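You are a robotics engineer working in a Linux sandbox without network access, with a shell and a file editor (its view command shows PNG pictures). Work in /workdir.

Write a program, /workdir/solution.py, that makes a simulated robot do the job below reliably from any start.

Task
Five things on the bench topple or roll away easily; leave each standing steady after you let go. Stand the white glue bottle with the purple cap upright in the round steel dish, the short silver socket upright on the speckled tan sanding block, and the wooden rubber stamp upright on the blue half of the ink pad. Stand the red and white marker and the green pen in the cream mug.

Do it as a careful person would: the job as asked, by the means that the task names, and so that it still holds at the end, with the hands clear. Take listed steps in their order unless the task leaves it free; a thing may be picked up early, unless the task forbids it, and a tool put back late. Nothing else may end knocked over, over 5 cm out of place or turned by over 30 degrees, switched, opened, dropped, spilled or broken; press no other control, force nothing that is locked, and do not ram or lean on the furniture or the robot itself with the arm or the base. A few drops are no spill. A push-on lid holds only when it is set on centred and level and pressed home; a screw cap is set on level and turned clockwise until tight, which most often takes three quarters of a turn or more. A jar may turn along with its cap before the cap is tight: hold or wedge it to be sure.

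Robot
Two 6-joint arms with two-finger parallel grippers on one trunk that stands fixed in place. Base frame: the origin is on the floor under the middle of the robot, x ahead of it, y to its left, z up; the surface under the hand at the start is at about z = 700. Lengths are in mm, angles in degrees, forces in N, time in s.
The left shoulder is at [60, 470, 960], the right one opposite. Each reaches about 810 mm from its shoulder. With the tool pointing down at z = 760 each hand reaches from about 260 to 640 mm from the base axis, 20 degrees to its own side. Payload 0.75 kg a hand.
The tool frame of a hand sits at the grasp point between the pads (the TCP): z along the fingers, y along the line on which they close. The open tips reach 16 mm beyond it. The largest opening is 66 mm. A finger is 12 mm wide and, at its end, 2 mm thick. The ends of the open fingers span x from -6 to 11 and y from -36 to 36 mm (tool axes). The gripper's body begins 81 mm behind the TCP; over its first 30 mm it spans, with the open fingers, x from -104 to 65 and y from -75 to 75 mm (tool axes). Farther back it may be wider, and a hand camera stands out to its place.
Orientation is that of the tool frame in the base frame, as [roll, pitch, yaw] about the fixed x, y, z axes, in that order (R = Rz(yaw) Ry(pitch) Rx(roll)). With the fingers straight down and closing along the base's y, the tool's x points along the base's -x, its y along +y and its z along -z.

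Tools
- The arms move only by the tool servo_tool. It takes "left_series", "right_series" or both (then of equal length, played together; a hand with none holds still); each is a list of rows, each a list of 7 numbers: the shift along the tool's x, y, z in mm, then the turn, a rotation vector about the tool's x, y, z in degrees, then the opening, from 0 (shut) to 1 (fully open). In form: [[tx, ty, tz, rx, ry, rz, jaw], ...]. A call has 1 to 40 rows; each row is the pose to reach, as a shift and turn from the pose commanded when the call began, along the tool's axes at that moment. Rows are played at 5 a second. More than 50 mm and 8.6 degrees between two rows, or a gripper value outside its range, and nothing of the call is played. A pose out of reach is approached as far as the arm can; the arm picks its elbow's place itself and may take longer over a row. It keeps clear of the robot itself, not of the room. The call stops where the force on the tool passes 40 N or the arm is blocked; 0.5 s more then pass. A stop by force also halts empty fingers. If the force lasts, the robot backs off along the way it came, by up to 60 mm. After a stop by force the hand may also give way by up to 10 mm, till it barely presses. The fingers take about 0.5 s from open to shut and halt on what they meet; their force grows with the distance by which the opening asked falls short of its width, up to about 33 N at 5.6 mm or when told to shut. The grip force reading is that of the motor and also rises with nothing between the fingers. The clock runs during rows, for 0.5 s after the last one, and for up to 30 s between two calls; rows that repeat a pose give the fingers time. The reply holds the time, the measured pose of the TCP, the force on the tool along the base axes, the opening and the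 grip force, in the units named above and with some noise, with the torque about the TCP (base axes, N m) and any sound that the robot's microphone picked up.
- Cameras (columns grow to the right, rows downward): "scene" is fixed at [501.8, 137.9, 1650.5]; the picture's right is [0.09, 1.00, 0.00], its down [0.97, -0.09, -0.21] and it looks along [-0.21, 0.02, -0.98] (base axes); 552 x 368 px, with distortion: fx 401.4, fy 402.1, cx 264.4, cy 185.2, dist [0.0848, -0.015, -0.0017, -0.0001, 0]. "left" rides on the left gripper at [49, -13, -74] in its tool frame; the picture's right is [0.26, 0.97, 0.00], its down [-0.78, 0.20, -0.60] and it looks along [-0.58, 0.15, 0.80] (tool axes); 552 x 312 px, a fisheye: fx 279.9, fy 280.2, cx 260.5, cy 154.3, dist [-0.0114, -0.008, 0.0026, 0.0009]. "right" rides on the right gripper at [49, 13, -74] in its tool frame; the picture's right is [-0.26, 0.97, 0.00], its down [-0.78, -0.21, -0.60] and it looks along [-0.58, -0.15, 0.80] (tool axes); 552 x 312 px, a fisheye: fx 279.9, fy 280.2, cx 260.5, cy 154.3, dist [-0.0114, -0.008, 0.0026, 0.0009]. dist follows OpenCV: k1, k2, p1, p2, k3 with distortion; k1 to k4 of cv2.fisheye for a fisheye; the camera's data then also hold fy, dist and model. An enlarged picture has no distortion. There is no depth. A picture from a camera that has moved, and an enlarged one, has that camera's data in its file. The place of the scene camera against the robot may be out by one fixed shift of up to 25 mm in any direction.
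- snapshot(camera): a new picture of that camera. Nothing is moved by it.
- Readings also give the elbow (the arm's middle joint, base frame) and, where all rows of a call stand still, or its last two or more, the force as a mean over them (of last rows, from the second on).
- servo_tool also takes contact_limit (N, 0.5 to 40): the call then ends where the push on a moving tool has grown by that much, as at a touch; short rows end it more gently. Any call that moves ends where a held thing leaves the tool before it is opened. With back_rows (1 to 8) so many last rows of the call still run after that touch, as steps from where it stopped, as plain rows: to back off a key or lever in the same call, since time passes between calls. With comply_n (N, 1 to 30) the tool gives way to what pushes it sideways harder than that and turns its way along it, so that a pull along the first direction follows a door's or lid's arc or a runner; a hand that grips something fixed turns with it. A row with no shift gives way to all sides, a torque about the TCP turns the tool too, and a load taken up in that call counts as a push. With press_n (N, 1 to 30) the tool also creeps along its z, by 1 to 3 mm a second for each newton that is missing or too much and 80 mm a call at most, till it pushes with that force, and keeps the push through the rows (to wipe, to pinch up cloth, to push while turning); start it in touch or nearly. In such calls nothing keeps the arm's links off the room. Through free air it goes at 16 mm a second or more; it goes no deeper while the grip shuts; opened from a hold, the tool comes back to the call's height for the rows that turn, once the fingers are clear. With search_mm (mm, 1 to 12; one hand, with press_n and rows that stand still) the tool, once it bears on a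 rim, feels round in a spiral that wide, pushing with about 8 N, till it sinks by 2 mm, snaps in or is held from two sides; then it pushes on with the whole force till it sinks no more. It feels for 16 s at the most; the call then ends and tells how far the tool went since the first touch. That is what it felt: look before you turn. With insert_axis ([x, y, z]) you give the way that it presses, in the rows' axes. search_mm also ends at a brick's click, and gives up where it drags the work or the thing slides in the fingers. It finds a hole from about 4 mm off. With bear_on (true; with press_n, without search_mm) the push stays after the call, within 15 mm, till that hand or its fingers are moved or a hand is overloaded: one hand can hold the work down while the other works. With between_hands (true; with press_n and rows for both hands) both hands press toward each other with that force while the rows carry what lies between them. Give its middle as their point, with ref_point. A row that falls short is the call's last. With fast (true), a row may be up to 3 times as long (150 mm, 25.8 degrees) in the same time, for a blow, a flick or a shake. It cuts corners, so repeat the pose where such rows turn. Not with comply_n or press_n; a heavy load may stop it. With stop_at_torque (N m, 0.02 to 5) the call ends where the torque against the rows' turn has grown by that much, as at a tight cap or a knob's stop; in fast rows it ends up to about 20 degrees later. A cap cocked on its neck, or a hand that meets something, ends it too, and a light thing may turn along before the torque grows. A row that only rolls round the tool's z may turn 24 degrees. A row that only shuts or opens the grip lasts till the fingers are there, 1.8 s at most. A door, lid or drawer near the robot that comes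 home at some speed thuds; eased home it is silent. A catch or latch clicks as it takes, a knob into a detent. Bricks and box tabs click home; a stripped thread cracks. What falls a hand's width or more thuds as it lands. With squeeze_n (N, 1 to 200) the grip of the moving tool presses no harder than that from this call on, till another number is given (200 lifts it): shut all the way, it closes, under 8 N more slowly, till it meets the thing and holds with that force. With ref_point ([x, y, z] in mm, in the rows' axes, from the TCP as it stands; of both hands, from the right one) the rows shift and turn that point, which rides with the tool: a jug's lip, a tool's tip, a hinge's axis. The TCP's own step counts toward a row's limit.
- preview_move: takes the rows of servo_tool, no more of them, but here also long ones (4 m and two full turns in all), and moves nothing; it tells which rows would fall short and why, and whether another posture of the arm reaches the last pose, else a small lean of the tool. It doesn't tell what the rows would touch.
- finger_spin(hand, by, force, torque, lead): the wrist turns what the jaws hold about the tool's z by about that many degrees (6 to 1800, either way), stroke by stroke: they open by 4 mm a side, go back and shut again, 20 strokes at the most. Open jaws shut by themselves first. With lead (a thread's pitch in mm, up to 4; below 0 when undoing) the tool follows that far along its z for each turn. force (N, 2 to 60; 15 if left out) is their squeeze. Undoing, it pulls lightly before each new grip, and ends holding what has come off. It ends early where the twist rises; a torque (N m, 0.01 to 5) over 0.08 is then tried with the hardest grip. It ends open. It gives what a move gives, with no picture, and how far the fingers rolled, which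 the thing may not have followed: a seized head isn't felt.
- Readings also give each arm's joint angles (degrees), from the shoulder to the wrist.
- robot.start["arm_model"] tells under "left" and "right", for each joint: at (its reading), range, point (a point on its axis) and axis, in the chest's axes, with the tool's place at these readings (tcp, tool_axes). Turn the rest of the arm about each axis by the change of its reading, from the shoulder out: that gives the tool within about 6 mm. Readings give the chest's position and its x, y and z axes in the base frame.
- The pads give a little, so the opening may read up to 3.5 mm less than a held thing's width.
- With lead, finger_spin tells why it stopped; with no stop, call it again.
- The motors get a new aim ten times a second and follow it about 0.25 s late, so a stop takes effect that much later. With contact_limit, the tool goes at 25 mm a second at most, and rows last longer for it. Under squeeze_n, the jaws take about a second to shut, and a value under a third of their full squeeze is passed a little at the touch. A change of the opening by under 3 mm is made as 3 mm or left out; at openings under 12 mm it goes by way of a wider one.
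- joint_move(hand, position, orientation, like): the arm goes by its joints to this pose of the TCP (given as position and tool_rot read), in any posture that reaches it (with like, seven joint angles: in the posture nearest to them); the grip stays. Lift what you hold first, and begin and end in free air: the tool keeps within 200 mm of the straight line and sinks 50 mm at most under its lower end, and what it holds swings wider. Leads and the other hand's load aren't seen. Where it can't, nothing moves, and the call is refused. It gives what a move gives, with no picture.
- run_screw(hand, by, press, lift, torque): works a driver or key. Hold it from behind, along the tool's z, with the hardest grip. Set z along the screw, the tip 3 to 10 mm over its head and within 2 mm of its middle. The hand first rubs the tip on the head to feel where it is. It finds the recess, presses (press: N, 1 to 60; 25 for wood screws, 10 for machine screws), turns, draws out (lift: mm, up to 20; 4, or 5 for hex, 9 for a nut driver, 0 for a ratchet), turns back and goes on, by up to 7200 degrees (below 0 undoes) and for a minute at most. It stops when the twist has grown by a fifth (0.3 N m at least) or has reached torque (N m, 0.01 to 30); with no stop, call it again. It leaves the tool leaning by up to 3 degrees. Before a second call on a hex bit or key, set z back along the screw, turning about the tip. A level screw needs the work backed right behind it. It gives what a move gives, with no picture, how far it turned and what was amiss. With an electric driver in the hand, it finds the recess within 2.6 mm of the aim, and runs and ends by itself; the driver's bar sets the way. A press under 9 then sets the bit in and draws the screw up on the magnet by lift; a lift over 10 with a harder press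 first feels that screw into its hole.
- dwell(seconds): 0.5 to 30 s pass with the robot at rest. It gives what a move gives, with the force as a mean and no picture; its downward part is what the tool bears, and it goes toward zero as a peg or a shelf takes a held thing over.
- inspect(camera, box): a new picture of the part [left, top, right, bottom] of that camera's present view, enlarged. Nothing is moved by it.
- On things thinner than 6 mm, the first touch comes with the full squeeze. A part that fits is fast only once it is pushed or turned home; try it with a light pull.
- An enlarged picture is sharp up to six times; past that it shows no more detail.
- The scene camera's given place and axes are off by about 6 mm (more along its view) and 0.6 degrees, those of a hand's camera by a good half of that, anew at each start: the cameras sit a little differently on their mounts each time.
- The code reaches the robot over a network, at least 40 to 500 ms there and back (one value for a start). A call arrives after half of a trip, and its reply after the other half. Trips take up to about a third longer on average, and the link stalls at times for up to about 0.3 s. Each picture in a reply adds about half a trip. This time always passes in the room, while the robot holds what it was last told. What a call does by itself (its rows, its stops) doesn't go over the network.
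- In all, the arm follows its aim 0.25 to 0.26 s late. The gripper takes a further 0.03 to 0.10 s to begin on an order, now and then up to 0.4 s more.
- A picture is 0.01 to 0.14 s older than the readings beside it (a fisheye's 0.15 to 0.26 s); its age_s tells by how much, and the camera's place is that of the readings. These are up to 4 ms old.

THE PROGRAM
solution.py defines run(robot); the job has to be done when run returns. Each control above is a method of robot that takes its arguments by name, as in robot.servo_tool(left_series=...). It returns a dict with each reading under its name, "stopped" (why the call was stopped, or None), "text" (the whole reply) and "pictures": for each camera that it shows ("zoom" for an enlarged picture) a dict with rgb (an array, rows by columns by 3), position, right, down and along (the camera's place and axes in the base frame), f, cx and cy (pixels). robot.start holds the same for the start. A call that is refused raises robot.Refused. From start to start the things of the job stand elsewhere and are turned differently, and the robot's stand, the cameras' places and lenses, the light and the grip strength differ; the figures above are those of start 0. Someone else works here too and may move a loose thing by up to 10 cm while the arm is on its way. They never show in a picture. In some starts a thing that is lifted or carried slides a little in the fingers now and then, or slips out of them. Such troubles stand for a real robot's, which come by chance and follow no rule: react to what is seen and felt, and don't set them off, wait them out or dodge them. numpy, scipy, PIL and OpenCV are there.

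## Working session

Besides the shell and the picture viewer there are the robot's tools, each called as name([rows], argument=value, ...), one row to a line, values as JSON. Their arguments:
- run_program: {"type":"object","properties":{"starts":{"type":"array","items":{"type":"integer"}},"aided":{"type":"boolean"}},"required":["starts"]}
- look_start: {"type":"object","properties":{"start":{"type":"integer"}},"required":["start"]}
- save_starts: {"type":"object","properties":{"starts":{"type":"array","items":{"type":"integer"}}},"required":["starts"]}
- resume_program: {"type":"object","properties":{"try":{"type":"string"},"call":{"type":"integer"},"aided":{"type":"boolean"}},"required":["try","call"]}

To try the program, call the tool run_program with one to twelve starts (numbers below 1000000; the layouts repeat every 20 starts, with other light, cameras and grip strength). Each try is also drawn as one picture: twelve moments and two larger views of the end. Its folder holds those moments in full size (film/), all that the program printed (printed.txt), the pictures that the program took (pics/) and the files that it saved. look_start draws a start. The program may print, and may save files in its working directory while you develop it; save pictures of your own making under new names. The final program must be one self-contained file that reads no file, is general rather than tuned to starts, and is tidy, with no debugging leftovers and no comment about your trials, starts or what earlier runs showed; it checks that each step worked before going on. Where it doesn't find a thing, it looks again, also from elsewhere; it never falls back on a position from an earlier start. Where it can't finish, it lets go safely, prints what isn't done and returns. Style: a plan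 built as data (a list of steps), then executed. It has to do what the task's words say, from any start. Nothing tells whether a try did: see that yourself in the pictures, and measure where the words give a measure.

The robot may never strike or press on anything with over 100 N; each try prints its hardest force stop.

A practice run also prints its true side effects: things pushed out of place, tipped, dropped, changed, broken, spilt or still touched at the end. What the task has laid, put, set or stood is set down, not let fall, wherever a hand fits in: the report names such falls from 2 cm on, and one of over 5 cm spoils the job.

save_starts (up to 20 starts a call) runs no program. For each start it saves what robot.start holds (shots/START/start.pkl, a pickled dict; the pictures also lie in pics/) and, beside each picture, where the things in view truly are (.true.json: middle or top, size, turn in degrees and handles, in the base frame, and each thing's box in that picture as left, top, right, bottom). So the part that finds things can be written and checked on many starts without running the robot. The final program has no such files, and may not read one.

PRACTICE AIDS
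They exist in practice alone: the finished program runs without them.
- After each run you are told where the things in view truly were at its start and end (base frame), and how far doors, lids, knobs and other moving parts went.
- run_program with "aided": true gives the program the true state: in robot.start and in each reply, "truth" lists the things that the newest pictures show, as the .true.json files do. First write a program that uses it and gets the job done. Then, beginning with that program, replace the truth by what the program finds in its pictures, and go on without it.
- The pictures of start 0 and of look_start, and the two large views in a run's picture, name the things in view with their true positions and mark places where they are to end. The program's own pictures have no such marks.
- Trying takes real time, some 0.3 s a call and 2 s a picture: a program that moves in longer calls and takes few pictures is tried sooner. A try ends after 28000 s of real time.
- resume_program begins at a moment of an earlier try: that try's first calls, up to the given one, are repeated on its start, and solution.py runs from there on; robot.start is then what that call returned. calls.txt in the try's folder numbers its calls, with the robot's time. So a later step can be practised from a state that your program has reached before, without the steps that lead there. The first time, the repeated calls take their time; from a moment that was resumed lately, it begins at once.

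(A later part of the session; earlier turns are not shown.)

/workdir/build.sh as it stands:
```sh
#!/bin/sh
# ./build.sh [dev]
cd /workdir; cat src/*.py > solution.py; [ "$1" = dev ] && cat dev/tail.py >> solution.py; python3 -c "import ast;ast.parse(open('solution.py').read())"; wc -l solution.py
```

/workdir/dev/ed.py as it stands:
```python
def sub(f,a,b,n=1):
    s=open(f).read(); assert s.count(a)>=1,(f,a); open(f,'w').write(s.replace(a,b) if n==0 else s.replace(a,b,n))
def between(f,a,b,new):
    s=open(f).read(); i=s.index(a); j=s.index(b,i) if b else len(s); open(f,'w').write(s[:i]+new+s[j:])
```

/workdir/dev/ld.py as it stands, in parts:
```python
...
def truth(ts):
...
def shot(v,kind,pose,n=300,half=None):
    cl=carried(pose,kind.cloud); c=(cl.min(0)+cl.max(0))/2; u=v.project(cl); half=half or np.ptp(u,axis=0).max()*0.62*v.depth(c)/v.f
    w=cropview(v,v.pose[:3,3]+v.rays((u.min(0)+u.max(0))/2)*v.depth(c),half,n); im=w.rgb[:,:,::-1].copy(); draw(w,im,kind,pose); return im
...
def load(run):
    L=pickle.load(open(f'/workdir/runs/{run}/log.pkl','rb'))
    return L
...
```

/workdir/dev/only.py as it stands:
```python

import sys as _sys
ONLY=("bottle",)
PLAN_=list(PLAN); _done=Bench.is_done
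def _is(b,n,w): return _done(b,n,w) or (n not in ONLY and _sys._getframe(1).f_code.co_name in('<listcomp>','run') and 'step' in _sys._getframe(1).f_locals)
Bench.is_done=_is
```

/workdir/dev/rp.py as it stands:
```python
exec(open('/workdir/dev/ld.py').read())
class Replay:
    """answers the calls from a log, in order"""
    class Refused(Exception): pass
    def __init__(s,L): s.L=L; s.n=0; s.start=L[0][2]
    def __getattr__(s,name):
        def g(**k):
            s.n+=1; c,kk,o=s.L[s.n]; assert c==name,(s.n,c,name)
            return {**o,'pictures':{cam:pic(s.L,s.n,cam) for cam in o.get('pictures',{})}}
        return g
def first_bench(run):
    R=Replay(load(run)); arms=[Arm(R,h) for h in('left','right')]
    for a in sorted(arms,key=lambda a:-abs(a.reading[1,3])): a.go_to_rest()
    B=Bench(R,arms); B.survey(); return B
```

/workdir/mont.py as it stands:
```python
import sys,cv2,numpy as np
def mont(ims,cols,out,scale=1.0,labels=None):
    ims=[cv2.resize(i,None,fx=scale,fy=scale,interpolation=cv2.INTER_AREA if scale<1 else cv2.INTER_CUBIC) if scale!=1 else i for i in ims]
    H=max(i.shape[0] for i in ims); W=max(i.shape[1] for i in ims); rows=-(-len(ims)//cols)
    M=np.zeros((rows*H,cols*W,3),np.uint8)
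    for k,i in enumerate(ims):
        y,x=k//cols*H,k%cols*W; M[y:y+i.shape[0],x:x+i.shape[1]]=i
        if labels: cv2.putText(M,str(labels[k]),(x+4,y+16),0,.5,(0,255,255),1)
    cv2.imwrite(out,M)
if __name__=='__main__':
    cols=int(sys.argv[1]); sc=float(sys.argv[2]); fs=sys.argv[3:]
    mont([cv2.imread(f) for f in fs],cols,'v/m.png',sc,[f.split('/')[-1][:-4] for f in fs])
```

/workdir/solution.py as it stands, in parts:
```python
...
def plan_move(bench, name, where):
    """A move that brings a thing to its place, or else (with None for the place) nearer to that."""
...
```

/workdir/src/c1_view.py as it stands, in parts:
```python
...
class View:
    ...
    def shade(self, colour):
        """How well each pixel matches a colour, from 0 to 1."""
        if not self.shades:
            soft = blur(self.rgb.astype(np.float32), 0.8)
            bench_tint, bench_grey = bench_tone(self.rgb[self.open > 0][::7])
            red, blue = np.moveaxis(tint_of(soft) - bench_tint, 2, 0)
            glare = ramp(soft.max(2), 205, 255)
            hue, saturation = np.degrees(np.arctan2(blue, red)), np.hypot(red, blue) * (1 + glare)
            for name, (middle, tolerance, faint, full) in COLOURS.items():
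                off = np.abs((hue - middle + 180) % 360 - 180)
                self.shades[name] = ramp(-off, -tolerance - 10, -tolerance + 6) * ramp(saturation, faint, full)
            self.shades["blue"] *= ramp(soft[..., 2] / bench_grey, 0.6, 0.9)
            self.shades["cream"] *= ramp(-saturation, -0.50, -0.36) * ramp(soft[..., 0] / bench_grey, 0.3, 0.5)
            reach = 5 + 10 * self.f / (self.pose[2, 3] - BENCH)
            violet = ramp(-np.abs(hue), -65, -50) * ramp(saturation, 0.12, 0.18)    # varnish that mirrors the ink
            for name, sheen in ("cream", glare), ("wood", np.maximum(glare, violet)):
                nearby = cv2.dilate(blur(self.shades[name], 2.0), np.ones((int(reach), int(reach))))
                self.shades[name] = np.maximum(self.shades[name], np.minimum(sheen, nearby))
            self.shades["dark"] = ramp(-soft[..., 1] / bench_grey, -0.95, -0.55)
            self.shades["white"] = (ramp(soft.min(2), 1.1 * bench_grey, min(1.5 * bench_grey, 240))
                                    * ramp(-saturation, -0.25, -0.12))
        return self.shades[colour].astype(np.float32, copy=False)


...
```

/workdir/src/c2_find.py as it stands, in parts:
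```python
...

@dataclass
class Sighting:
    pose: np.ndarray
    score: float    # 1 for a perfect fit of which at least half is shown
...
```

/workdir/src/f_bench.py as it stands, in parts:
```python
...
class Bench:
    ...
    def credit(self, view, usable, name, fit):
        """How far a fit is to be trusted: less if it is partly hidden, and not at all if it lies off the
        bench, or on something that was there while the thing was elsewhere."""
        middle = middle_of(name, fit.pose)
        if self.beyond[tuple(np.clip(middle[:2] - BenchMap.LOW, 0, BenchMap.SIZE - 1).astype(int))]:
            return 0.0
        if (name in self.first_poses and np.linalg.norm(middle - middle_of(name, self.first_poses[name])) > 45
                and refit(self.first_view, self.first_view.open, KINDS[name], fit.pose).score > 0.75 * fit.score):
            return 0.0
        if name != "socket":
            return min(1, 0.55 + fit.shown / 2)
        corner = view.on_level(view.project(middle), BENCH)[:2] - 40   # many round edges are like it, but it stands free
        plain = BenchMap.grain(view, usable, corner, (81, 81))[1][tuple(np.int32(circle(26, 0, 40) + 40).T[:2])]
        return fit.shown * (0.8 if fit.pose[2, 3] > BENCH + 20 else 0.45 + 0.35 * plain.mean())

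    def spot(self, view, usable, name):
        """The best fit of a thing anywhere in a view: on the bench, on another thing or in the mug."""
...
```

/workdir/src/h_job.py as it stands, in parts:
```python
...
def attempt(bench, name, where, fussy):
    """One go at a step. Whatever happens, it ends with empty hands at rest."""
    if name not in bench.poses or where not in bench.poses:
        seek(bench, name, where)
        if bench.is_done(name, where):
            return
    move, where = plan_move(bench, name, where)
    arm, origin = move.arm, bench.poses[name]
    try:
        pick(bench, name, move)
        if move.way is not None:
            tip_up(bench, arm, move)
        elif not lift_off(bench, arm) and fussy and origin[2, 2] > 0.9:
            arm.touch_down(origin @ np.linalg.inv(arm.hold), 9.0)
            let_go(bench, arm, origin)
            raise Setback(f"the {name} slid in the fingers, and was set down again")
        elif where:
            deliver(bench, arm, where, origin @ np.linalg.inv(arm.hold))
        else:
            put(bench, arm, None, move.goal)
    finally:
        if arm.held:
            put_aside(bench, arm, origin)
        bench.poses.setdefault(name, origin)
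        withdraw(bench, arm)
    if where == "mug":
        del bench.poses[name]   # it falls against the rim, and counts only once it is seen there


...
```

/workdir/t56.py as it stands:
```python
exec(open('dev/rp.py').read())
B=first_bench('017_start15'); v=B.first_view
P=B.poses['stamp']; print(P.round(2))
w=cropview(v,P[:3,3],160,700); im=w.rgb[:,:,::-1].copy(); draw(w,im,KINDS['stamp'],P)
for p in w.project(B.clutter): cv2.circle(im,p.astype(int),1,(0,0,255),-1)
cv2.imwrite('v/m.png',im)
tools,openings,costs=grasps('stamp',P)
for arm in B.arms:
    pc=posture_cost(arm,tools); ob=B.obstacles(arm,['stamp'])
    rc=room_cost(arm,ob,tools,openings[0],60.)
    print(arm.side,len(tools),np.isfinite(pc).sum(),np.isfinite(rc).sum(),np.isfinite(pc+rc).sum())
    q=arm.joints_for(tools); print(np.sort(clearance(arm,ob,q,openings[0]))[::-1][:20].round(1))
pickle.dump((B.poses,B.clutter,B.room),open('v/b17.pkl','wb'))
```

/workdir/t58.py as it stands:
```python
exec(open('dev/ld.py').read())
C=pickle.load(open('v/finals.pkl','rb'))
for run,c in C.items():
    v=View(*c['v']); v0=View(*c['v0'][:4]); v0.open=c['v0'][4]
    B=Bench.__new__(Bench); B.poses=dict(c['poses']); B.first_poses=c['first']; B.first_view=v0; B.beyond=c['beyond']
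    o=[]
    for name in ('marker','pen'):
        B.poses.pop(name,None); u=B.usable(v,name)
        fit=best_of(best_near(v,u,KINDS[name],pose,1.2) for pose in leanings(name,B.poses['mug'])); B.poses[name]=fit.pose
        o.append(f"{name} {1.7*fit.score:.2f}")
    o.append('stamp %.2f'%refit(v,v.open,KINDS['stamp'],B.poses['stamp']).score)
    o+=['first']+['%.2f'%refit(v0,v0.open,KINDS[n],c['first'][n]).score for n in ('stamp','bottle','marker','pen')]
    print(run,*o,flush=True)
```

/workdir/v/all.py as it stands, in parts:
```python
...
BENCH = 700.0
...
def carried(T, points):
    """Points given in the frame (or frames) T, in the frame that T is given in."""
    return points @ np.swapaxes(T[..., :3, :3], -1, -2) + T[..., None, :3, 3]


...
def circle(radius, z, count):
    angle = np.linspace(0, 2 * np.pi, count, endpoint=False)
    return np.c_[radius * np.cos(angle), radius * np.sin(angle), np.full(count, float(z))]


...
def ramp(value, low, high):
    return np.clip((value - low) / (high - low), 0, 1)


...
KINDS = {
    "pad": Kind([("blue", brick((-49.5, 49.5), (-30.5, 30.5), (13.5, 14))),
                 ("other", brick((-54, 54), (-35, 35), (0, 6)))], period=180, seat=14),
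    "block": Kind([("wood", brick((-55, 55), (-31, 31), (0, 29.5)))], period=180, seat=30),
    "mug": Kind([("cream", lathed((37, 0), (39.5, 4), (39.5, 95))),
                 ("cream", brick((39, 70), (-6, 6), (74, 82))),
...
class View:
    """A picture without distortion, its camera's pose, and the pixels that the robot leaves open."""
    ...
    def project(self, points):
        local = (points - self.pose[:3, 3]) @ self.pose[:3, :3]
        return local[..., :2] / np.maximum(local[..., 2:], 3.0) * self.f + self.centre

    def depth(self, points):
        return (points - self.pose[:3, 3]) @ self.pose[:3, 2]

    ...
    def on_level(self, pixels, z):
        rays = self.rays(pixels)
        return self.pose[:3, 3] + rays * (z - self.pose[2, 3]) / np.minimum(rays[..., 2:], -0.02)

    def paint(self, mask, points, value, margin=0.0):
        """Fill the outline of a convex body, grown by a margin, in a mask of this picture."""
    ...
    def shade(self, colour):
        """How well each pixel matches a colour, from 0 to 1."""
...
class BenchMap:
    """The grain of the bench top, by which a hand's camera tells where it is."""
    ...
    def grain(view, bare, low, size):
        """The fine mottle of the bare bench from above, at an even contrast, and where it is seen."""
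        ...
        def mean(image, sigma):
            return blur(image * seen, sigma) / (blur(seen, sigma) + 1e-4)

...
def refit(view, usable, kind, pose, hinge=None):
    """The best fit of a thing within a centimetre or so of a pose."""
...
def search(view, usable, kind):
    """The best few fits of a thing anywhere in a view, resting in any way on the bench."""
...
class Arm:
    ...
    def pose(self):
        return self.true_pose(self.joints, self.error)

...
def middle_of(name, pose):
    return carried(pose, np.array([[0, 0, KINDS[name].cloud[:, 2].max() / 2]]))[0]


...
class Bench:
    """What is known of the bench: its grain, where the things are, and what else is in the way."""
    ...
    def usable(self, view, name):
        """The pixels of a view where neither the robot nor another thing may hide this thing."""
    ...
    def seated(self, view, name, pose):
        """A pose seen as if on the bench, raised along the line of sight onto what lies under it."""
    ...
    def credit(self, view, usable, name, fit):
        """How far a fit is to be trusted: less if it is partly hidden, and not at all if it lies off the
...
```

View /workdir/v/m.png

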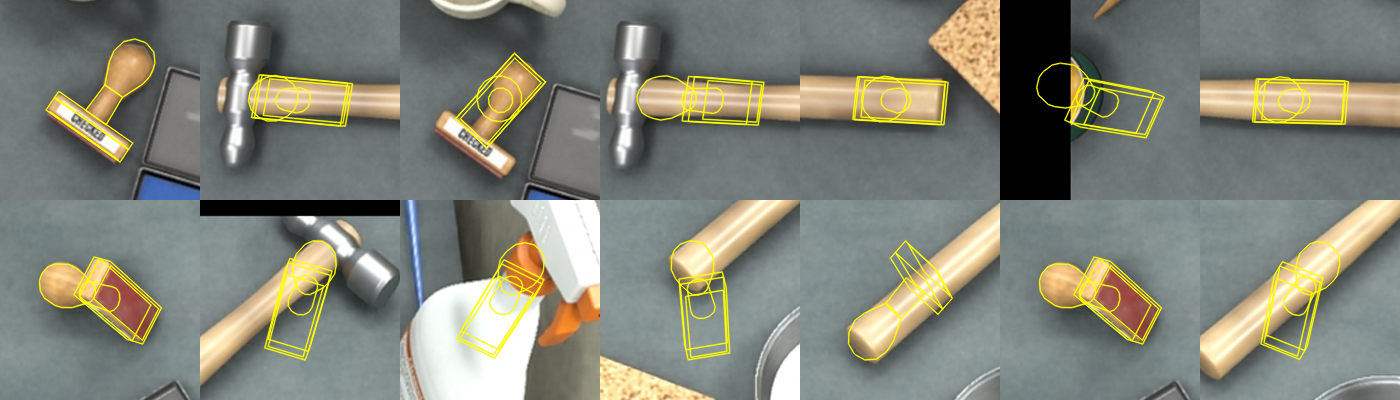

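```bash
cd /workdir && cat > t59.py <<'EOF'
exec(open('dev/ld.py').read())
C=pickle.load(open('v/finals.pkl','rb'))
print(C['008_start8']['first']['stamp'].round(1))
for run,c in C.items():
    v=View(*c['v0'][:4]); v.open=c['v0'][4]
    B=Bench.__new__(Bench); B.poses={k:p for k,p in c['first'].items() if k in ('pad','block','mug','dish','bottle')}; B.first_poses={}; B.first_view=None; B.beyond=c['beyond']
    name='stamp'; u=B.usable(v,name); T=truth(load(run)[0][2]['truth'])[name][0]
    fits=[refit(v,u,KINDS[name],B.seated(v,name,f.pose)) for f in search(v,u,KINDS[name])]
    o=[(round(float(f.score*B.credit(v,u,name,f)),2),'U' if f.pose[2,2]>.9 else 'L' if abs(f.pose[2,1])>.9 else 'S', np.linalg.norm(middle_of(name,f.pose)[:2]-T[:2])<45) for f in fits]
    print(run,'true',sorted([a[:2] for a in o if a[2]])[::-1][:3],'false',sorted([a[:2] for a in o if not a[2]])[::-1][:2],flush=True)
EOF
python3 t59.py
```

```text
[[  0.3   0.5   0.8 497.4]
 [  0.1  -0.9   0.4 327.4]
 [  1.    0.   -0.3 733.9]
 [  0.    0.    0.    1. ]]
011_start20 true [(0.91, 'U'), (0.9, 'U'), (0.9, 'U')] false [(0.7, 'U'), (0.64, 'U')]
011_start35 true [(0.91, 'U'), (0.91, 'U')] false [(0.59, 'U'), (0.58, 'S')]
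011_start36 true [(0.91, 'U'), (0.91, 'U'), (0.53, 'S')] false [(0.61, 'S'), (0.47, 'S')]
011_start37 true [(0.88, 'U'), (0.84, 'U')] false [(0.7, 'U'), (0.69, 'U')]
011_start38 true [(0.9, 'U'), (0.9, 'U')] false [(0.62, 'S'), (0.58, 'U')]
011_start39 true [(0.84, 'U'), (0.83, 'U')] false [(0.73, 'U'), (0.65, 'U')]
011_start41 true [(0.91, 'U')] false [(0.7, 'U'), (0.67, 'U')]
011_start42 true [(0.9, 'U'), (0.9, 'U'), (0.81, 'U')] false [(0.57, 'S'), (0.47, 'U')]
011_start43 true [(0.93, 'U'), (0.92, 'U'), (0.54, 'S')] false [(0.69, 'U'), (0.48, 'S')]
011_start44 true [(0.88, 'U')] false [(0.73, 'U'), (0.49, 'U')]
009_start9 true [(0.95, 'U'), (0.95, 'U')] false [(0.63, 'S'), (0.47, 'U')]
009_start10 true [(0.92, 'U'), (0.92, 'U'), (0.67, 'U')] false [(0.6, 'S'), (0.49, 'U')]
009_start11 true [(0.92, 'U')] false [(0.58, 'S'), (0.56, 'U')]
009_start12 true [(0.9, 'U'), (0.9, 'U')] false [(0.63, 'U'), (0.46, 'L')]
009_start13 true [(0.93, 'U'), (0.93, 'U'), (0.54, 'S')] false [(0.66, 'U'), (0.51, 'S')]
009_start14 true [(0.9, 'U'), (0.89, 'U')] false [(0.66, 'U'), (0.65, 'U')]
008_start5 true [(0.91, 'U'), (0.9, 'U'), (0.44, 'S')] false [(0.57, 'S'), (0.43, 'S')]
008_start6 true [(0.91, 'U')] false [(0.65, 'U'), (0.55, 'U')]
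008_start7 true [(0.94, 'U'), (0.93, 'U')] false [(0.72, 'U'), (0.72, 'U')]
008_start8 true [(0.9, 'U'), (0.61, 'S')] false [(0.57, 'U'), (0.48, 'S')]
```

```bash
cd /workdir && cat > e1.py <<'EOF'
exec(open('dev/ed.py').read())
sub('src/c2_find.py','''@dataclass
class Sighting:
''','''def spill(view, usable, kind, pose):
    """The share of a band round a thing that has its colour too, as it would round part of a larger one."""
    band = np.zeros_like(usable)
    for value, margin in (1, 14.0), (0, 6.0):
        for _, points in kind.parts:
            view.paint(band, carried(pose, points), value, margin)
    return (view.shade(kind.parts[0][0]) * band * usable).sum() / max(band.sum(), 1)


@dataclass
class Sighting:
''')
sub('src/f_bench.py','''            return min(1, 0.55 + fit.shown / 2)
''','''            return min(1, 0.55 + fit.shown / 2) * (1 - 1.5 * spill(view, usable, KINDS[name], fit.pose))
''')
EOF
python3 e1.py; cat > t59.py <<'EOF'
exec(open('dev/ld.py').read())
C=pickle.load(open('v/finals.pkl','rb'))
for run,c in list(C.items())[int(sys.argv[1])::2]:
    v=View(*c['v0'][:4]); v.open=c['v0'][4]
    B=Bench.__new__(Bench); B.poses={}; B.first_poses={}; B.first_view=None; B.beyond=c['beyond']; TT=truth(load(run)[0][2]['truth']); line_=[]
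    for name in KINDS:
        u=B.usable(v,name); T=TT[name][0]
        fits=[refit(v,u,KINDS[name],B.seated(v,name,f.pose)) for f in search(v,u,KINDS[name])]
        o=[(round(float(f.score*B.credit(v,u,name,f)),2), np.linalg.norm(middle_of(name,f.pose)[:2]-T[:2])<55,i) for i,f in enumerate(fits)]
        line_.append(f"{name[:4]} {max([a[0] for a in o if a[1]],default=0):.2f}/{max([a[0] for a in o if not a[1]],default=0):.2f}")
        B.poses[name]=fits[max(o)[2]].pose
    print(run[-7:],*line_,flush=True)
EOF
(python3 t59.py 0 > v/o0.txt & python3 t59.py 1 > v/o1.txt; wait); cat v/o0.txt v/o1.txt
```

```text
Traceback (most recent call last):
  File "/workdir/t59.py", line 9, in <module>
    o=[(round(float(f.score*B.credit(v,u,name,f)),2), np.linalg.norm(middle_of(name,f.pose)[:2]-T[:2])<55,i) for i,f in enumerate(fits)]
                            ~~~~~~~~^^^^^^^^^^^^
  File "/workdir/v/all.py", line 1078, in credit
    return min(1, 0.55 + fit.shown / 2) * (1 - 1.5 * spill(view, usable, KINDS[name], fit.pose))
                                                     ~~~~~^^^^^^^^^^^^^^^^^^^^^^^^^^^^^^^^^^^^^
  File "/workdir/v/all.py", line 474, in spill
    return (view.shade(kind.parts[0][0]) * band * usable).sum() / max(band.sum(), 1)
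            ~~~~~~~~~~^^^^^^^^^^^^^^^^^^
  File "/workdir/v/all.py", line 265, in shade
    return self.shades[colour].astype(np.float32, copy=False)
           ~~~~~~~~~~~^^^^^^^^
KeyError: 'other'
Traceback (most recent call last):
  File "/workdir/t59.py", line 9, in <module>
    o=[(round(float(f.score*B.credit(v,u,name,f)),2), np.linalg.norm(middle_of(name,f.pose)[:2]-T[:2])<55,i) for i,f in enumerate(fits)]
                            ~~~~~~~~^^^^^^^^^^^^
  File "/workdir/v/all.py", line 1078, in credit
    return min(1, 0.55 + fit.shown / 2) * (1 - 1.5 * spill(view, usable, KINDS[name], fit.pose))
                                                     ~~~~~^^^^^^^^^^^^^^^^^^^^^^^^^^^^^^^^^^^^^
  File "/workdir/v/all.py", line 474, in spill
    return (view.shade(kind.parts[0][0]) * band * usable).sum() / max(band.sum(), 1)
            ~~~~~~~~~~^^^^^^^^^^^^^^^^^^
  File "/workdir/v/all.py", line 265, in shade
    return self.shades[colour].astype(np.float32, copy=False)
           ~~~~~~~~~~~^^^^^^^^
KeyError: 'other'
```

```bash
cd /workdir && cat > e1.py <<'EOF'
exec(open('dev/ed.py').read())
between('src/f_bench.py','''    def credit(self''','''    def spot(self''','''    def credit(self, view, usable, name, fit):
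        """How far a fit is to be trusted: less if it is partly hidden or doesn't stand free, and not at
        all if it lies off the bench, or on something that was there while the thing was elsewhere."""
        kind, middle = KINDS[name], middle_of(name, fit.pose)
        if self.beyond[tuple(np.clip(middle[:2] - BenchMap.LOW, 0, BenchMap.SIZE - 1).astype(int))]:
            return 0.0
        if (name in self.first_poses and np.linalg.norm(middle - middle_of(name, self.first_poses[name])) > 45
                and refit(self.first_view, self.first_view.open, kind, fit.pose).score > 0.75 * fit.score):
            return 0.0
        if name == "socket":
            corner = view.on_level(view.project(middle), BENCH)[:2] - 40
            plain = BenchMap.grain(view, usable, corner, (81, 81))[1][tuple(np.int32(circle(26, 0, 40) + 40).T[:2])]
            return fit.shown * (0.8 if fit.pose[2, 3] > BENCH + 20 else 0.45 + 0.35 * plain.mean())
        return min(1, 0.55 + fit.shown / 2) * (1 if kind.rings else 1 - 1.5 * spill(view, usable, kind, fit.pose))

''')
EOF
cat dev/ed.py; python3 e1.py; grep -n "def spot" src/f_bench.py; (python3 t59.py 0 > v/o0.txt & python3 t59.py 1 > v/o1.txt; wait); cat v/o0.txt v/o1.txt
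```

```text
def sub(f,a,b,n=1):
    s=open(f).read(); assert s.count(a)>=1,(f,a); open(f,'w').write(s.replace(a,b) if n==0 else s.replace(a,b,n))
def between(f,a,b,new):
    s=open(f).read(); i=s.index(a); j=s.index(b,i) if b else len(s); open(f,'w').write(s[:i]+new+s[j:])
165:    def spot(self, view, usable, name):
start20 pad 0.87/0.00 bloc 0.87/0.26 mug 0.78/0.00 dish 0.90/0.30 bott 0.86/0.37 stam 0.91/0.51 mark 0.80/0.47 pen 0.73/0.46 sock 0.74/0.16
start36 pad 0.89/0.00 bloc 0.66/0.19 mug 0.78/0.00 dish 0.86/0.34 bott 0.85/0.36 stam 0.91/0.44 mark 0.75/0.50 pen 0.75/0.00 sock 0.66/0.33
start38 pad 0.88/0.00 bloc 0.75/0.26 mug 0.76/0.20 dish 0.89/0.37 bott 0.88/0.38 stam 0.90/0.43 mark 0.65/0.50 pen 0.76/0.00 sock 0.71/0.35
start41 pad 0.84/0.00 bloc 0.85/0.26 mug 0.75/0.20 dish 0.85/0.31 bott 0.89/0.43 stam 0.91/0.56 mark 0.74/0.47 pen 0.77/0.00 sock 0.72/0.43
start43 pad 0.86/0.00 bloc 0.42/0.30 mug 0.75/0.00 dish 0.88/0.32 bott 0.90/0.38 stam 0.93/0.48 mark 0.68/0.45 pen 0.81/0.29 sock 0.69/0.29
_start9 pad 0.84/0.00 bloc 0.67/0.30 mug 0.65/0.17 dish 0.82/0.38 bott 0.89/0.38 stam 0.95/0.47 mark 0.78/0.29 pen 0.76/0.00 sock 0.70/0.44
start11 pad 0.90/0.00 bloc 0.83/0.24 mug 0.77/0.21 dish 0.88/0.28 bott 0.89/0.00 stam 0.92/0.42 mark 0.80/0.49 pen 0.75/0.00 sock 0.68/0.27
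start13 pad 0.92/0.00 bloc 0.77/0.27 mug 0.77/0.20 dish 0.86/0.37 bott 0.91/0.37 stam 0.93/0.47 mark 0.76/0.54 pen 0.74/0.61 sock 0.57/0.13
_start5 pad 0.87/0.00 bloc 0.79/0.23 mug 0.72/0.18 dish 0.87/0.30 bott 0.88/0.41 stam 0.91/0.41 mark 0.83/0.50 pen 0.74/0.00 sock 0.66/0.32
_start7 pad 0.89/0.00 bloc 0.87/0.26 mug 0.75/0.25 dish 0.88/0.30 bott 0.87/0.34 stam 0.94/0.47 mark 0.79/0.44 pen 0.76/0.00 sock 0.74/0.45
start35 pad 0.83/0.00 bloc 0.84/0.35 mug 0.75/0.18 dish 0.83/0.30 bott 0.90/0.38 stam 0.91/0.45 mark 0.80/0.50 pen 0.79/0.27 sock 0.71/0.24
start37 pad 0.88/0.00 bloc 0.83/0.28 mug 0.76/0.27 dish 0.86/0.31 bott 0.79/0.41 stam 0.88/0.54 mark 0.78/0.46 pen 0.77/0.28 sock 0.59/0.44
start39 pad 0.85/0.00 bloc 0.82/0.37 mug 0.80/0.19 dish 0.84/0.31 bott 0.81/0.00 stam 0.84/0.59 mark 0.73/0.50 pen 0.72/0.20 sock 0.73/0.22
start42 pad 0.83/0.00 bloc 0.83/0.20 mug 0.77/0.23 dish 0.84/0.36 bott 0.80/0.39 stam 0.90/0.41 mark 0.58/0.56 pen 0.77/0.00 sock 0.70/0.41
start44 pad 0.85/0.00 bloc 0.81/0.33 mug 0.80/0.21 dish 0.86/0.32 bott 0.87/0.00 stam 0.88/0.60 mark 0.77/0.47 pen 0.78/0.20 sock 0.73/0.40
start10 pad 0.87/0.00 bloc 0.87/0.28 mug 0.77/0.18 dish 0.85/0.37 bott 0.89/0.39 stam 0.92/0.41 mark 0.80/0.51 pen 0.79/0.00 sock 0.70/0.41
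start12 pad 0.90/0.00 bloc 0.85/0.38 mug 0.71/0.22 dish 0.83/0.33 bott 0.87/0.40 stam 0.90/0.41 mark 0.78/0.51 pen 0.76/0.15 sock 0.68/0.39
start14 pad 0.89/0.00 bloc 0.86/0.26 mug 0.80/0.18 dish 0.81/0.31 bott 0.87/0.00 stam 0.90/0.46 mark 0.77/0.26 pen 0.75/0.32 sock 0.71/0.35
_start6 pad 0.88/0.00 bloc 0.81/0.31 mug 0.73/0.17 dish 0.84/0.28 bott 0.86/0.39 stam 0.91/0.54 mark 0.77/0.49 pen 0.73/0.19 sock 0.73/0.41
_start8 pad 0.89/0.00 bloc 0.44/0.30 mug 0.65/0.18 dish 0.89/0.32 bott 0.91/0.40 stam 0.90/0.43 mark 0.82/0.43 pen 0.75/0.00 sock 0.69/0.35
```

```bash
cd /workdir && cat > t60.py <<'EOF'
exec(open('dev/ld.py').read())
C=pickle.load(open('v/finals.pkl','rb')); ims=[]
for run,name in (('011_start43','block'),('008_start8','block'),('011_start36','block'),('009_start9','block'),('011_start42','marker'),('011_start38','marker'),('009_start13','pen')):
    c=C[run]; v=View(*c['v0'][:4]); v.open=c['v0'][4]
    B=Bench.__new__(Bench); B.poses={k:p for k,p in c['first'].items() if list(KINDS).index(k)<list(KINDS).index(name)}; B.first_poses={}; B.first_view=None; B.beyond=c['beyond']
    u=B.usable(v,name)
    fits=[refit(v,u,KINDS[name],B.seated(v,name,f.pose)) for f in search(v,u,KINDS[name])]
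    fits.sort(key=lambda f:-f.score*B.credit(v,u,name,f))
    other=[f for f in fits if np.linalg.norm(middle_of(name,f.pose)-middle_of(name,fits[0].pose))>55][0]
    for f in fits[0],other:
        print(run,name,round(float(f.score),2),round(float(f.shown),2),round(float(spill(v,u,KINDS[name],f.pose)),2))
        ims.append(shot(v,KINDS[name],f.pose,220,100))
    cc=middle_of(name,fits[0].pose); uu=v.project(cc); k=220/(2*100*v.f/v.depth(cc))
    ims.append(cv2.cvtColor((cv2.warpAffine(v.shade(KINDS[name].parts[0][0]),np.c_[k*np.eye(2),110-k*uu],(220,220))*255).astype(np.uint8),cv2.COLOR_GRAY2BGR))
ims+=[ims[0]*0]*3
cv2.imwrite('v/m.png',np.vstack([np.hstack(ims[i:i+6]) for i in range(0,len(ims)-5,6)]))
EOF
python3 t60.py
```

```text
011_start43 block 0.64 1.0 0.23
011_start43 block 0.49 0.51 0.16
008_start8 block 0.65 1.0 0.21
008_start8 block 0.48 0.47 0.13
011_start36 block 0.79 1.0 0.11
011_start36 block 0.25 1.0 0.16
009_start9 block 0.84 1.0 0.13
009_start9 block 0.3 1.0 0.0
011_start42 marker 0.58 1.0 0.0
011_start42 marker 0.58 0.83 0.0
011_start38 marker 0.73 0.69 0.0
011_start38 marker 0.59 0.58 0.0Traceback (most recent call last):
  File "/workdir/t60.py", line 9, in <module>
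    other=[f for f in fits if np.linalg.norm(middle_of(name,f.pose)-middle_of(name,fits[0].pose))>55][0]
          ~~~~~~~~~~~~~~~~~~~~~~~~~~~~~~~~~~~~~~~~~~~~~~~~~~~~~~~~~~~~~~~~~~~~~~~~~~~~~~~~~~~~~~~~~~~^^^
IndexError: list index out of range
```

View /workdir/v/m.png

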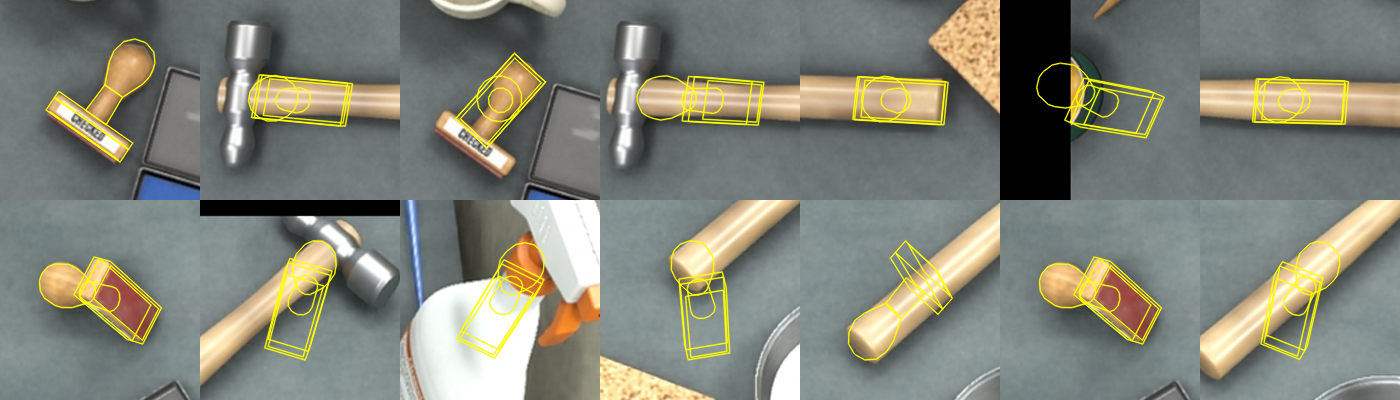

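```bash
cd /workdir && sed -i "s/>55\]\[0\]/>55]; other=other[0] if other else fits[-1]/" t60.py && python3 t60.py | tail -2
```

```text
009_start13 pen 0.74 1.0 0.0
009_start13 pen 0.58 1.0 0.0
```

View /workdir/v/m.png

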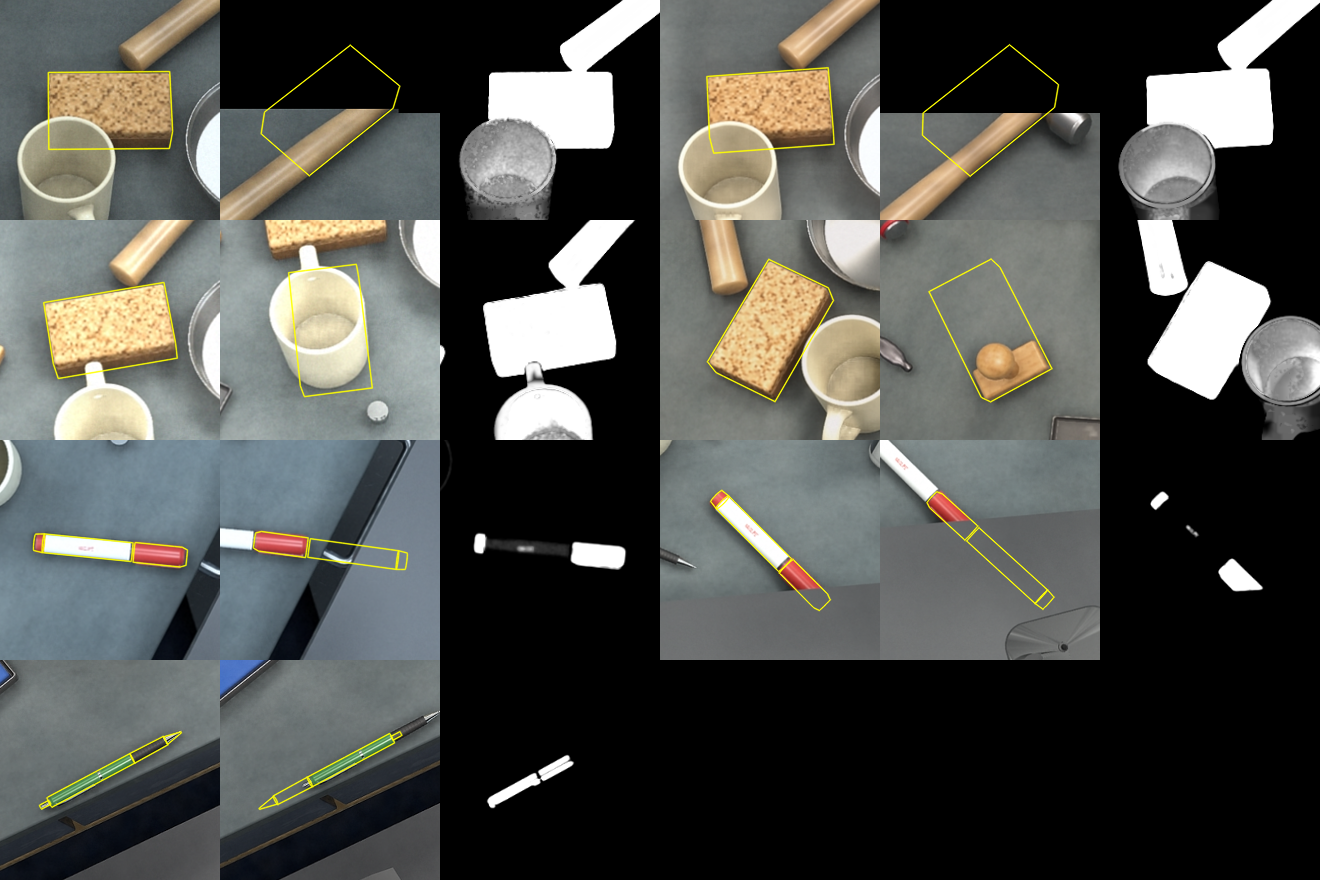

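```bash
cd /workdir && cat > e1.py <<'EOF'
exec(open('dev/ed.py').read())
sub('src/f_bench.py','''(1 if kind.rings else 1 - 1.5 * spill(view, usable, kind, fit.pose))''','''(1 - 1.5 * spill(view, usable, kind, fit.pose) if kind.grips else 1)''')
sub('src/c1_view.py','''                                    * ramp(-saturation, -0.25, -0.12))
''','''                                    * np.maximum(ramp(-saturation, -0.25, -0.12), ramp(soft.min(2), 215, 240)))
''')
EOF
python3 e1.py; (python3 t59.py 0 > v/o0.txt & python3 t59.py 1 > v/o1.txt; wait); cat v/o0.txt v/o1.txt; python3 t58.py | cut -c1-36 | paste - v/after.txt | cut -c1-80
```

```text
start20 pad 0.87/0.00 bloc 0.89/0.26 mug 0.78/0.00 dish 0.90/0.30 bott 0.86/0.37 stam 0.91/0.51 mark 0.80/0.47 pen 0.73/0.46 sock 0.74/0.16
start36 pad 0.89/0.00 bloc 0.80/0.25 mug 0.78/0.00 dish 0.86/0.34 bott 0.87/0.36 stam 0.91/0.44 mark 0.77/0.50 pen 0.75/0.00 sock 0.66/0.33
start38 pad 0.88/0.00 bloc 0.86/0.33 mug 0.76/0.23 dish 0.89/0.37 bott 0.89/0.38 stam 0.90/0.43 mark 0.68/0.50 pen 0.76/0.00 sock 0.71/0.35
start41 pad 0.84/0.00 bloc 0.91/0.29 mug 0.75/0.23 dish 0.85/0.31 bott 0.89/0.43 stam 0.91/0.56 mark 0.74/0.47 pen 0.77/0.00 sock 0.72/0.43
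start43 pad 0.86/0.00 bloc 0.64/0.40 mug 0.75/0.00 dish 0.88/0.32 bott 0.90/0.38 stam 0.93/0.48 mark 0.68/0.45 pen 0.81/0.29 sock 0.69/0.29
_start9 pad 0.84/0.00 bloc 0.84/0.30 mug 0.65/0.19 dish 0.82/0.38 bott 0.89/0.38 stam 0.95/0.47 mark 0.78/0.29 pen 0.76/0.00 sock 0.70/0.44
start11 pad 0.90/0.00 bloc 0.85/0.27 mug 0.77/0.24 dish 0.88/0.28 bott 0.89/0.00 stam 0.92/0.42 mark 0.82/0.49 pen 0.75/0.00 sock 0.68/0.27
start13 pad 0.92/0.00 bloc 0.86/0.35 mug 0.77/0.22 dish 0.86/0.37 bott 0.91/0.37 stam 0.93/0.47 mark 0.76/0.54 pen 0.74/0.61 sock 0.57/0.15
_start5 pad 0.87/0.00 bloc 0.89/0.29 mug 0.72/0.25 dish 0.87/0.30 bott 0.88/0.41 stam 0.91/0.41 mark 0.83/0.50 pen 0.74/0.00 sock 0.66/0.32
_start7 pad 0.89/0.00 bloc 0.91/0.29 mug 0.75/0.29 dish 0.88/0.30 bott 0.87/0.34 stam 0.94/0.47 mark 0.79/0.44 pen 0.76/0.00 sock 0.74/0.45
start35 pad 0.83/0.00 bloc 0.88/0.35 mug 0.75/0.27 dish 0.83/0.30 bott 0.90/0.38 stam 0.91/0.45 mark 0.80/0.50 pen 0.79/0.27 sock 0.71/0.24
start37 pad 0.88/0.00 bloc 0.88/0.29 mug 0.76/0.30 dish 0.86/0.31 bott 0.79/0.41 stam 0.88/0.54 mark 0.78/0.46 pen 0.77/0.28 sock 0.59/0.44
start39 pad 0.85/0.00 bloc 0.82/0.49 mug 0.80/0.25 dish 0.84/0.31 bott 0.84/0.00 stam 0.84/0.59 mark 0.79/0.50 pen 0.72/0.20 sock 0.73/0.22
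start42 pad 0.83/0.00 bloc 0.92/0.24 mug 0.77/0.30 dish 0.84/0.36 bott 0.87/0.39 stam 0.90/0.41 mark 0.73/0.56 pen 0.77/0.00 sock 0.70/0.41
start44 pad 0.85/0.00 bloc 0.82/0.33 mug 0.80/0.24 dish 0.86/0.32 bott 0.87/0.00 stam 0.88/0.60 mark 0.77/0.47 pen 0.78/0.20 sock 0.73/0.40
start10 pad 0.87/0.00 bloc 0.93/0.33 mug 0.77/0.21 dish 0.85/0.37 bott 0.89/0.39 stam 0.92/0.41 mark 0.82/0.51 pen 0.79/0.00 sock 0.70/0.41
start12 pad 0.90/0.00 bloc 0.90/0.46 mug 0.71/0.24 dish 0.83/0.33 bott 0.87/0.41 stam 0.90/0.41 mark 0.78/0.51 pen 0.76/0.15 sock 0.68/0.39
start14 pad 0.89/0.00 bloc 0.91/0.26 mug 0.80/0.20 dish 0.81/0.31 bott 0.87/0.00 stam 0.90/0.46 mark 0.78/0.26 pen 0.75/0.32 sock 0.71/0.35
_start6 pad 0.88/0.00 bloc 0.83/0.37 mug 0.73/0.20 dish 0.84/0.28 bott 0.86/0.39 stam 0.91/0.54 mark 0.77/0.49 pen 0.73/0.19 sock 0.73/0.41
_start8 pad 0.89/0.00 bloc 0.65/0.37 mug 0.69/0.20 dish 0.89/0.32 bott 0.91/0.40 stam 0.90/0.43 mark 0.82/0.43 pen 0.75/0.00 sock 0.69/0.35
011_start20 marker 0.99 pen 0.92 sta	011_start20 marker 0.99 pen 0.92 stamp 0.90
011_start35 marker 0.76 pen 1.08 sta	011_start35 marker 0.76 pen 1.08 stamp 0.87
011_start36 marker 1.18 pen 0.41 sta	011_start36 marker 1.17 pen 0.41 stamp 0.77
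011_start37 marker 1.15 pen 1.17 sta	011_start37 marker 1.15 pen 1.17 stamp 0.91
011_start38 marker 1.42 pen 1.02 sta	011_start38 marker 1.41 pen 1.02 stamp 0.90
011_start39 marker 0.96 pen 0.84 sta	011_start39 marker 0.86 pen 0.84 stamp 0.87
011_start41 marker 1.18 pen 0.70 sta	011_start41 marker 1.18 pen 0.70 stamp 0.89
011_start42 marker 1.14 pen 1.01 sta	011_start42 marker 1.02 pen 1.01 stamp 0.92
011_start43 marker 0.43 pen 1.09 sta	011_start43 marker 0.43 pen 1.09 stamp 0.87
011_start44 marker 1.23 pen 0.80 sta	011_start44 marker 1.23 pen 0.80 stamp 0.92
009_start9 marker 1.34 pen 1.26 stam	009_start9 marker 1.34 pen 1.26 stamp 0.89 
009_start10 marker 1.04 pen 0.97 sta	009_start10 marker 1.04 pen 0.97 stamp 0.91
009_start11 marker 1.17 pen 0.79 sta	009_start11 marker 1.17 pen 0.79 stamp 0.93
009_start12 marker 1.10 pen 1.13 sta	009_start12 marker 1.10 pen 1.13 stamp 0.90
009_start13 marker 1.19 pen 0.89 sta	009_start13 marker 1.19 pen 0.89 stamp 0.90
009_start14 marker 1.28 pen 0.80 sta	009_start14 marker 1.26 pen 0.80 stamp 0.91
008_start5 marker 0.77 pen 0.24 stam	008_start5 marker 0.77 pen 0.24 stamp 0.92 
008_start6 marker 1.34 pen 0.86 stam	008_start6 marker 1.34 pen 0.86 stamp 0.89 
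008_start7 marker 0.69 pen 0.83 stam	008_start7 marker 0.69 pen 0.83 stamp 0.90 
008_start8 marker 0.84 pen 1.34 stam	008_start8 marker 0.84 pen 1.34 stamp 0.90 
```

```bash
cd /workdir && ./build.sh dev; sed 's/("bottle",)/("stamp",)/' dev/only.py >> solution.py
```

```text
1771 solution.py
```

resume_program(try="010_start15", call=99, aided=true)

```text
start 15: the program ran to its end; ended at 306 s after 86 calls; force stops 0; side effects: stamp tipped; socket was dropped, not set down; stamp was dropped, not set down; rubber stamp was let fall 7 cm into its place; picture: runs/018_start15/film.png
truly, at the start (base frame, mm): glue bottle middle [279.0, -335.0, 787.0], turned 1.0 degrees; screw dish top [500.0, -240.0, 714.0], turned -90.0 degrees; 19 mm socket middle [388.0, -256.0, 714.0], turned -87.0 degrees; sanding block middle [550.0, -100.0, 715.0], turned -90.0 degrees; rubber stamp middle [547.0, 28.0, 739.0], turned 64.0 degrees; ink pad top [474.0, 175.0, 714.0], turned 118.0 degrees; marker pen middle [268.0, -150.0, 709.0], turned 138.0 degrees; mug middle [378.0, -7.0, 747.0], turned 105.0 degrees; pen middle [248.0, -3.0, 705.0], turned 54.0 degrees; ink pad middle [442.0, 158.0, 708.0], turned 118.0 degrees; spray bottle trigger middle [494.0, -466.0, 925.0], turned to -0.0 degrees (shut 0.0, open 20.0); steel parts dish middle [500.0, -240.0, 721.0], turned -90.0 degrees; spray bottle middle [530.0, -460.0, 835.0], turned 10.0 degrees; cross-head screwdriver middle [753.0, 6.0, 711.0], turned -22.0 degrees; parts drawer middle [367.0, -170.0, 591.0], slid to 0.0 (shut 0.0, open 330.0)
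truly, at the end (base frame, mm): glue bottle middle [281.0, -333.0, 787.0], turned 2.0 degrees; screw dish top [500.0, -240.0, 714.0], turned -90.0 degrees; 19 mm socket middle [357.0, -247.0, 714.0], turned -151.0 degrees; sanding block middle [550.0, -100.0, 715.0], turned -90.0 degrees; rubber stamp middle [443.0, 62.0, 716.0], turned 98.0 degrees; ink pad top [474.0, 175.0, 714.0], turned 117.0 degrees; marker pen middle [268.0, -150.0, 709.0], turned 138.0 degrees; mug middle [378.0, -7.0, 747.0], turned 105.0 degrees; pen middle [248.0, -3.0, 705.0], turned 54.0 degrees
truly, parts that move: spray bottle trigger turns from 0 (shut) to 20 (open) degrees: -0 at the start, -0 to -0 on the way, -0 at the end; parts drawer slides from 0 (shut) to 330 (open) mm: 0 at the start, 0 to 0 on the way, 0 at the end
stamp to pad: no arm has a clear way to do it
stamp to pad: no arm has a clear way to do it
stamp to pad: no arm has a clear way to do it
stamp to pad: no arm has a clear way to do it
stamp to pad: no arm has a clear way to do it
stamp to pad: no arm has a clear way to do it
stamp to pad: no arm has a clear way to do it
stamp to pad: no arm has a clear way to do it
stamp to pad: no arm has a clear way to do it
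not done: the stamp isn't standing on or in the pad
calls 82 time 192.6 real 318
```

```bash
cd /workdir && head -2 runs/018_start15/trace.txt | cut -c1-250; grep "plan_move" runs/015_start15/trace.txt | cut -c1-200; sed -i 's/017_start15/018_start15/' t56.py; python3 t56.py
```

```text
[10] survey pad[494 174 707] block[571 -100 715] mug[402 -24 748] dish[521 -240 721] bottle[301 -333 788] stamp[461 60 716] marker[290 -152 709] pen[269 -4 705] socket[379 -246 714]
[10] plan_move EXC Setback('no arm has a clear way to do it')
[10] plan_move stamp->None left cost 6.9 tilt 20>20 q [-42 51 77 -21 38 -35] [-40 42 97 -4 61 83]
[34] plan_move stamp->pad left cost 2.2 tilt 30>-60 q [-60 52 79 44 42 -100] [-58 49 93 77 61 41]
[88] plan_move stamp->pad left cost 4.7 tilt 52>-55 q [-23 42 117 -119 35 155] [-25 38 117 -121 35 -28]
[212] plan_move stamp->pad left cost 0.6 tilt 24>24 q [-43 51 70 1 33 1] [-28 42 85 -27 50 95]
[259] plan_move stamp->pad left cost 4.9 tilt 45>-63 q [-27 40 115 -119 24 146] [-23 41 118 -128 45 -20]
[309] plan_move stamp->pad left cost 5.4 tilt 53>-55 q [-53 49 103 132 28 -143] [-22 38 114 -107 38 -32]
[[  0.16   0.    -0.99 498.97]
 [ -0.99   0.    -0.16  66.32]
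 [  0.     1.     0.   715.5 ]
 [  0.     0.     0.     1.  ]]
left 106 55 0 0
[12.1 10.3 10.   9.7  8.5  8.1  7.7  6.6  6.4  6.3  5.   4.1  2.5  0.6  0.2 -0.9 -1.5 -1.5 -1.5 -1.8]
right 106 8 0 0
[ -5.8  -5.8  -6.1  -6.6  -7.5  -8.3  -8.4 -11.2 -11.3 -11.6 -11.7 -12.1 -12.2 -12.4 -12.5 -12.5 -12.6 -12.6 -12.8 -13.2]
```

View /workdir/v/m.png

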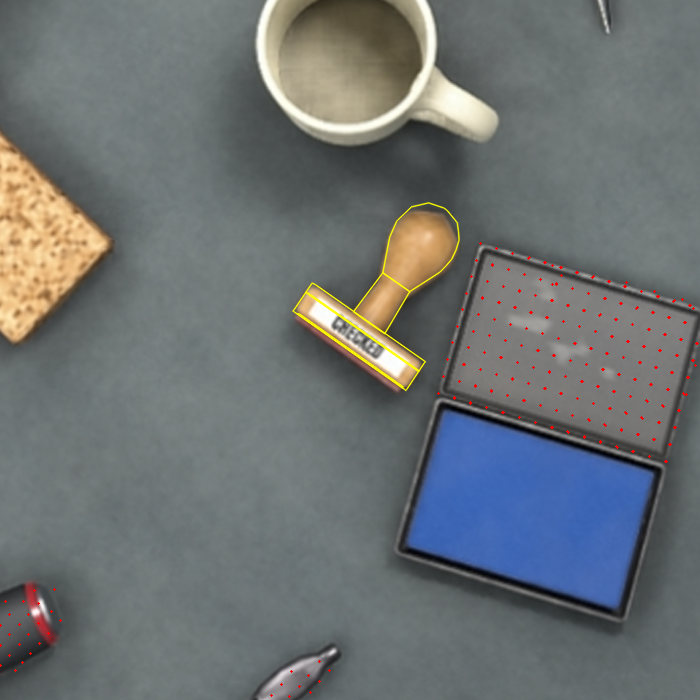

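```bash
cd /workdir && cat > e1.py <<'EOF'
exec(open('dev/ed.py').read())
sub('src/h_job.py','''    move, where = plan_move(bench, name, where)
''','''    if not fussy:
        bench.clutter = bench.clutter[bench.clutter[:, 2] > BENCH + 13]     # the fingers may brush flat things
    move, where = plan_move(bench, name, where)
''')
EOF
python3 e1.py; ./build.sh dev; sed 's/("bottle",)/("stamp",)/' dev/only.py >> solution.py
```

```text
1773 solution.py
```

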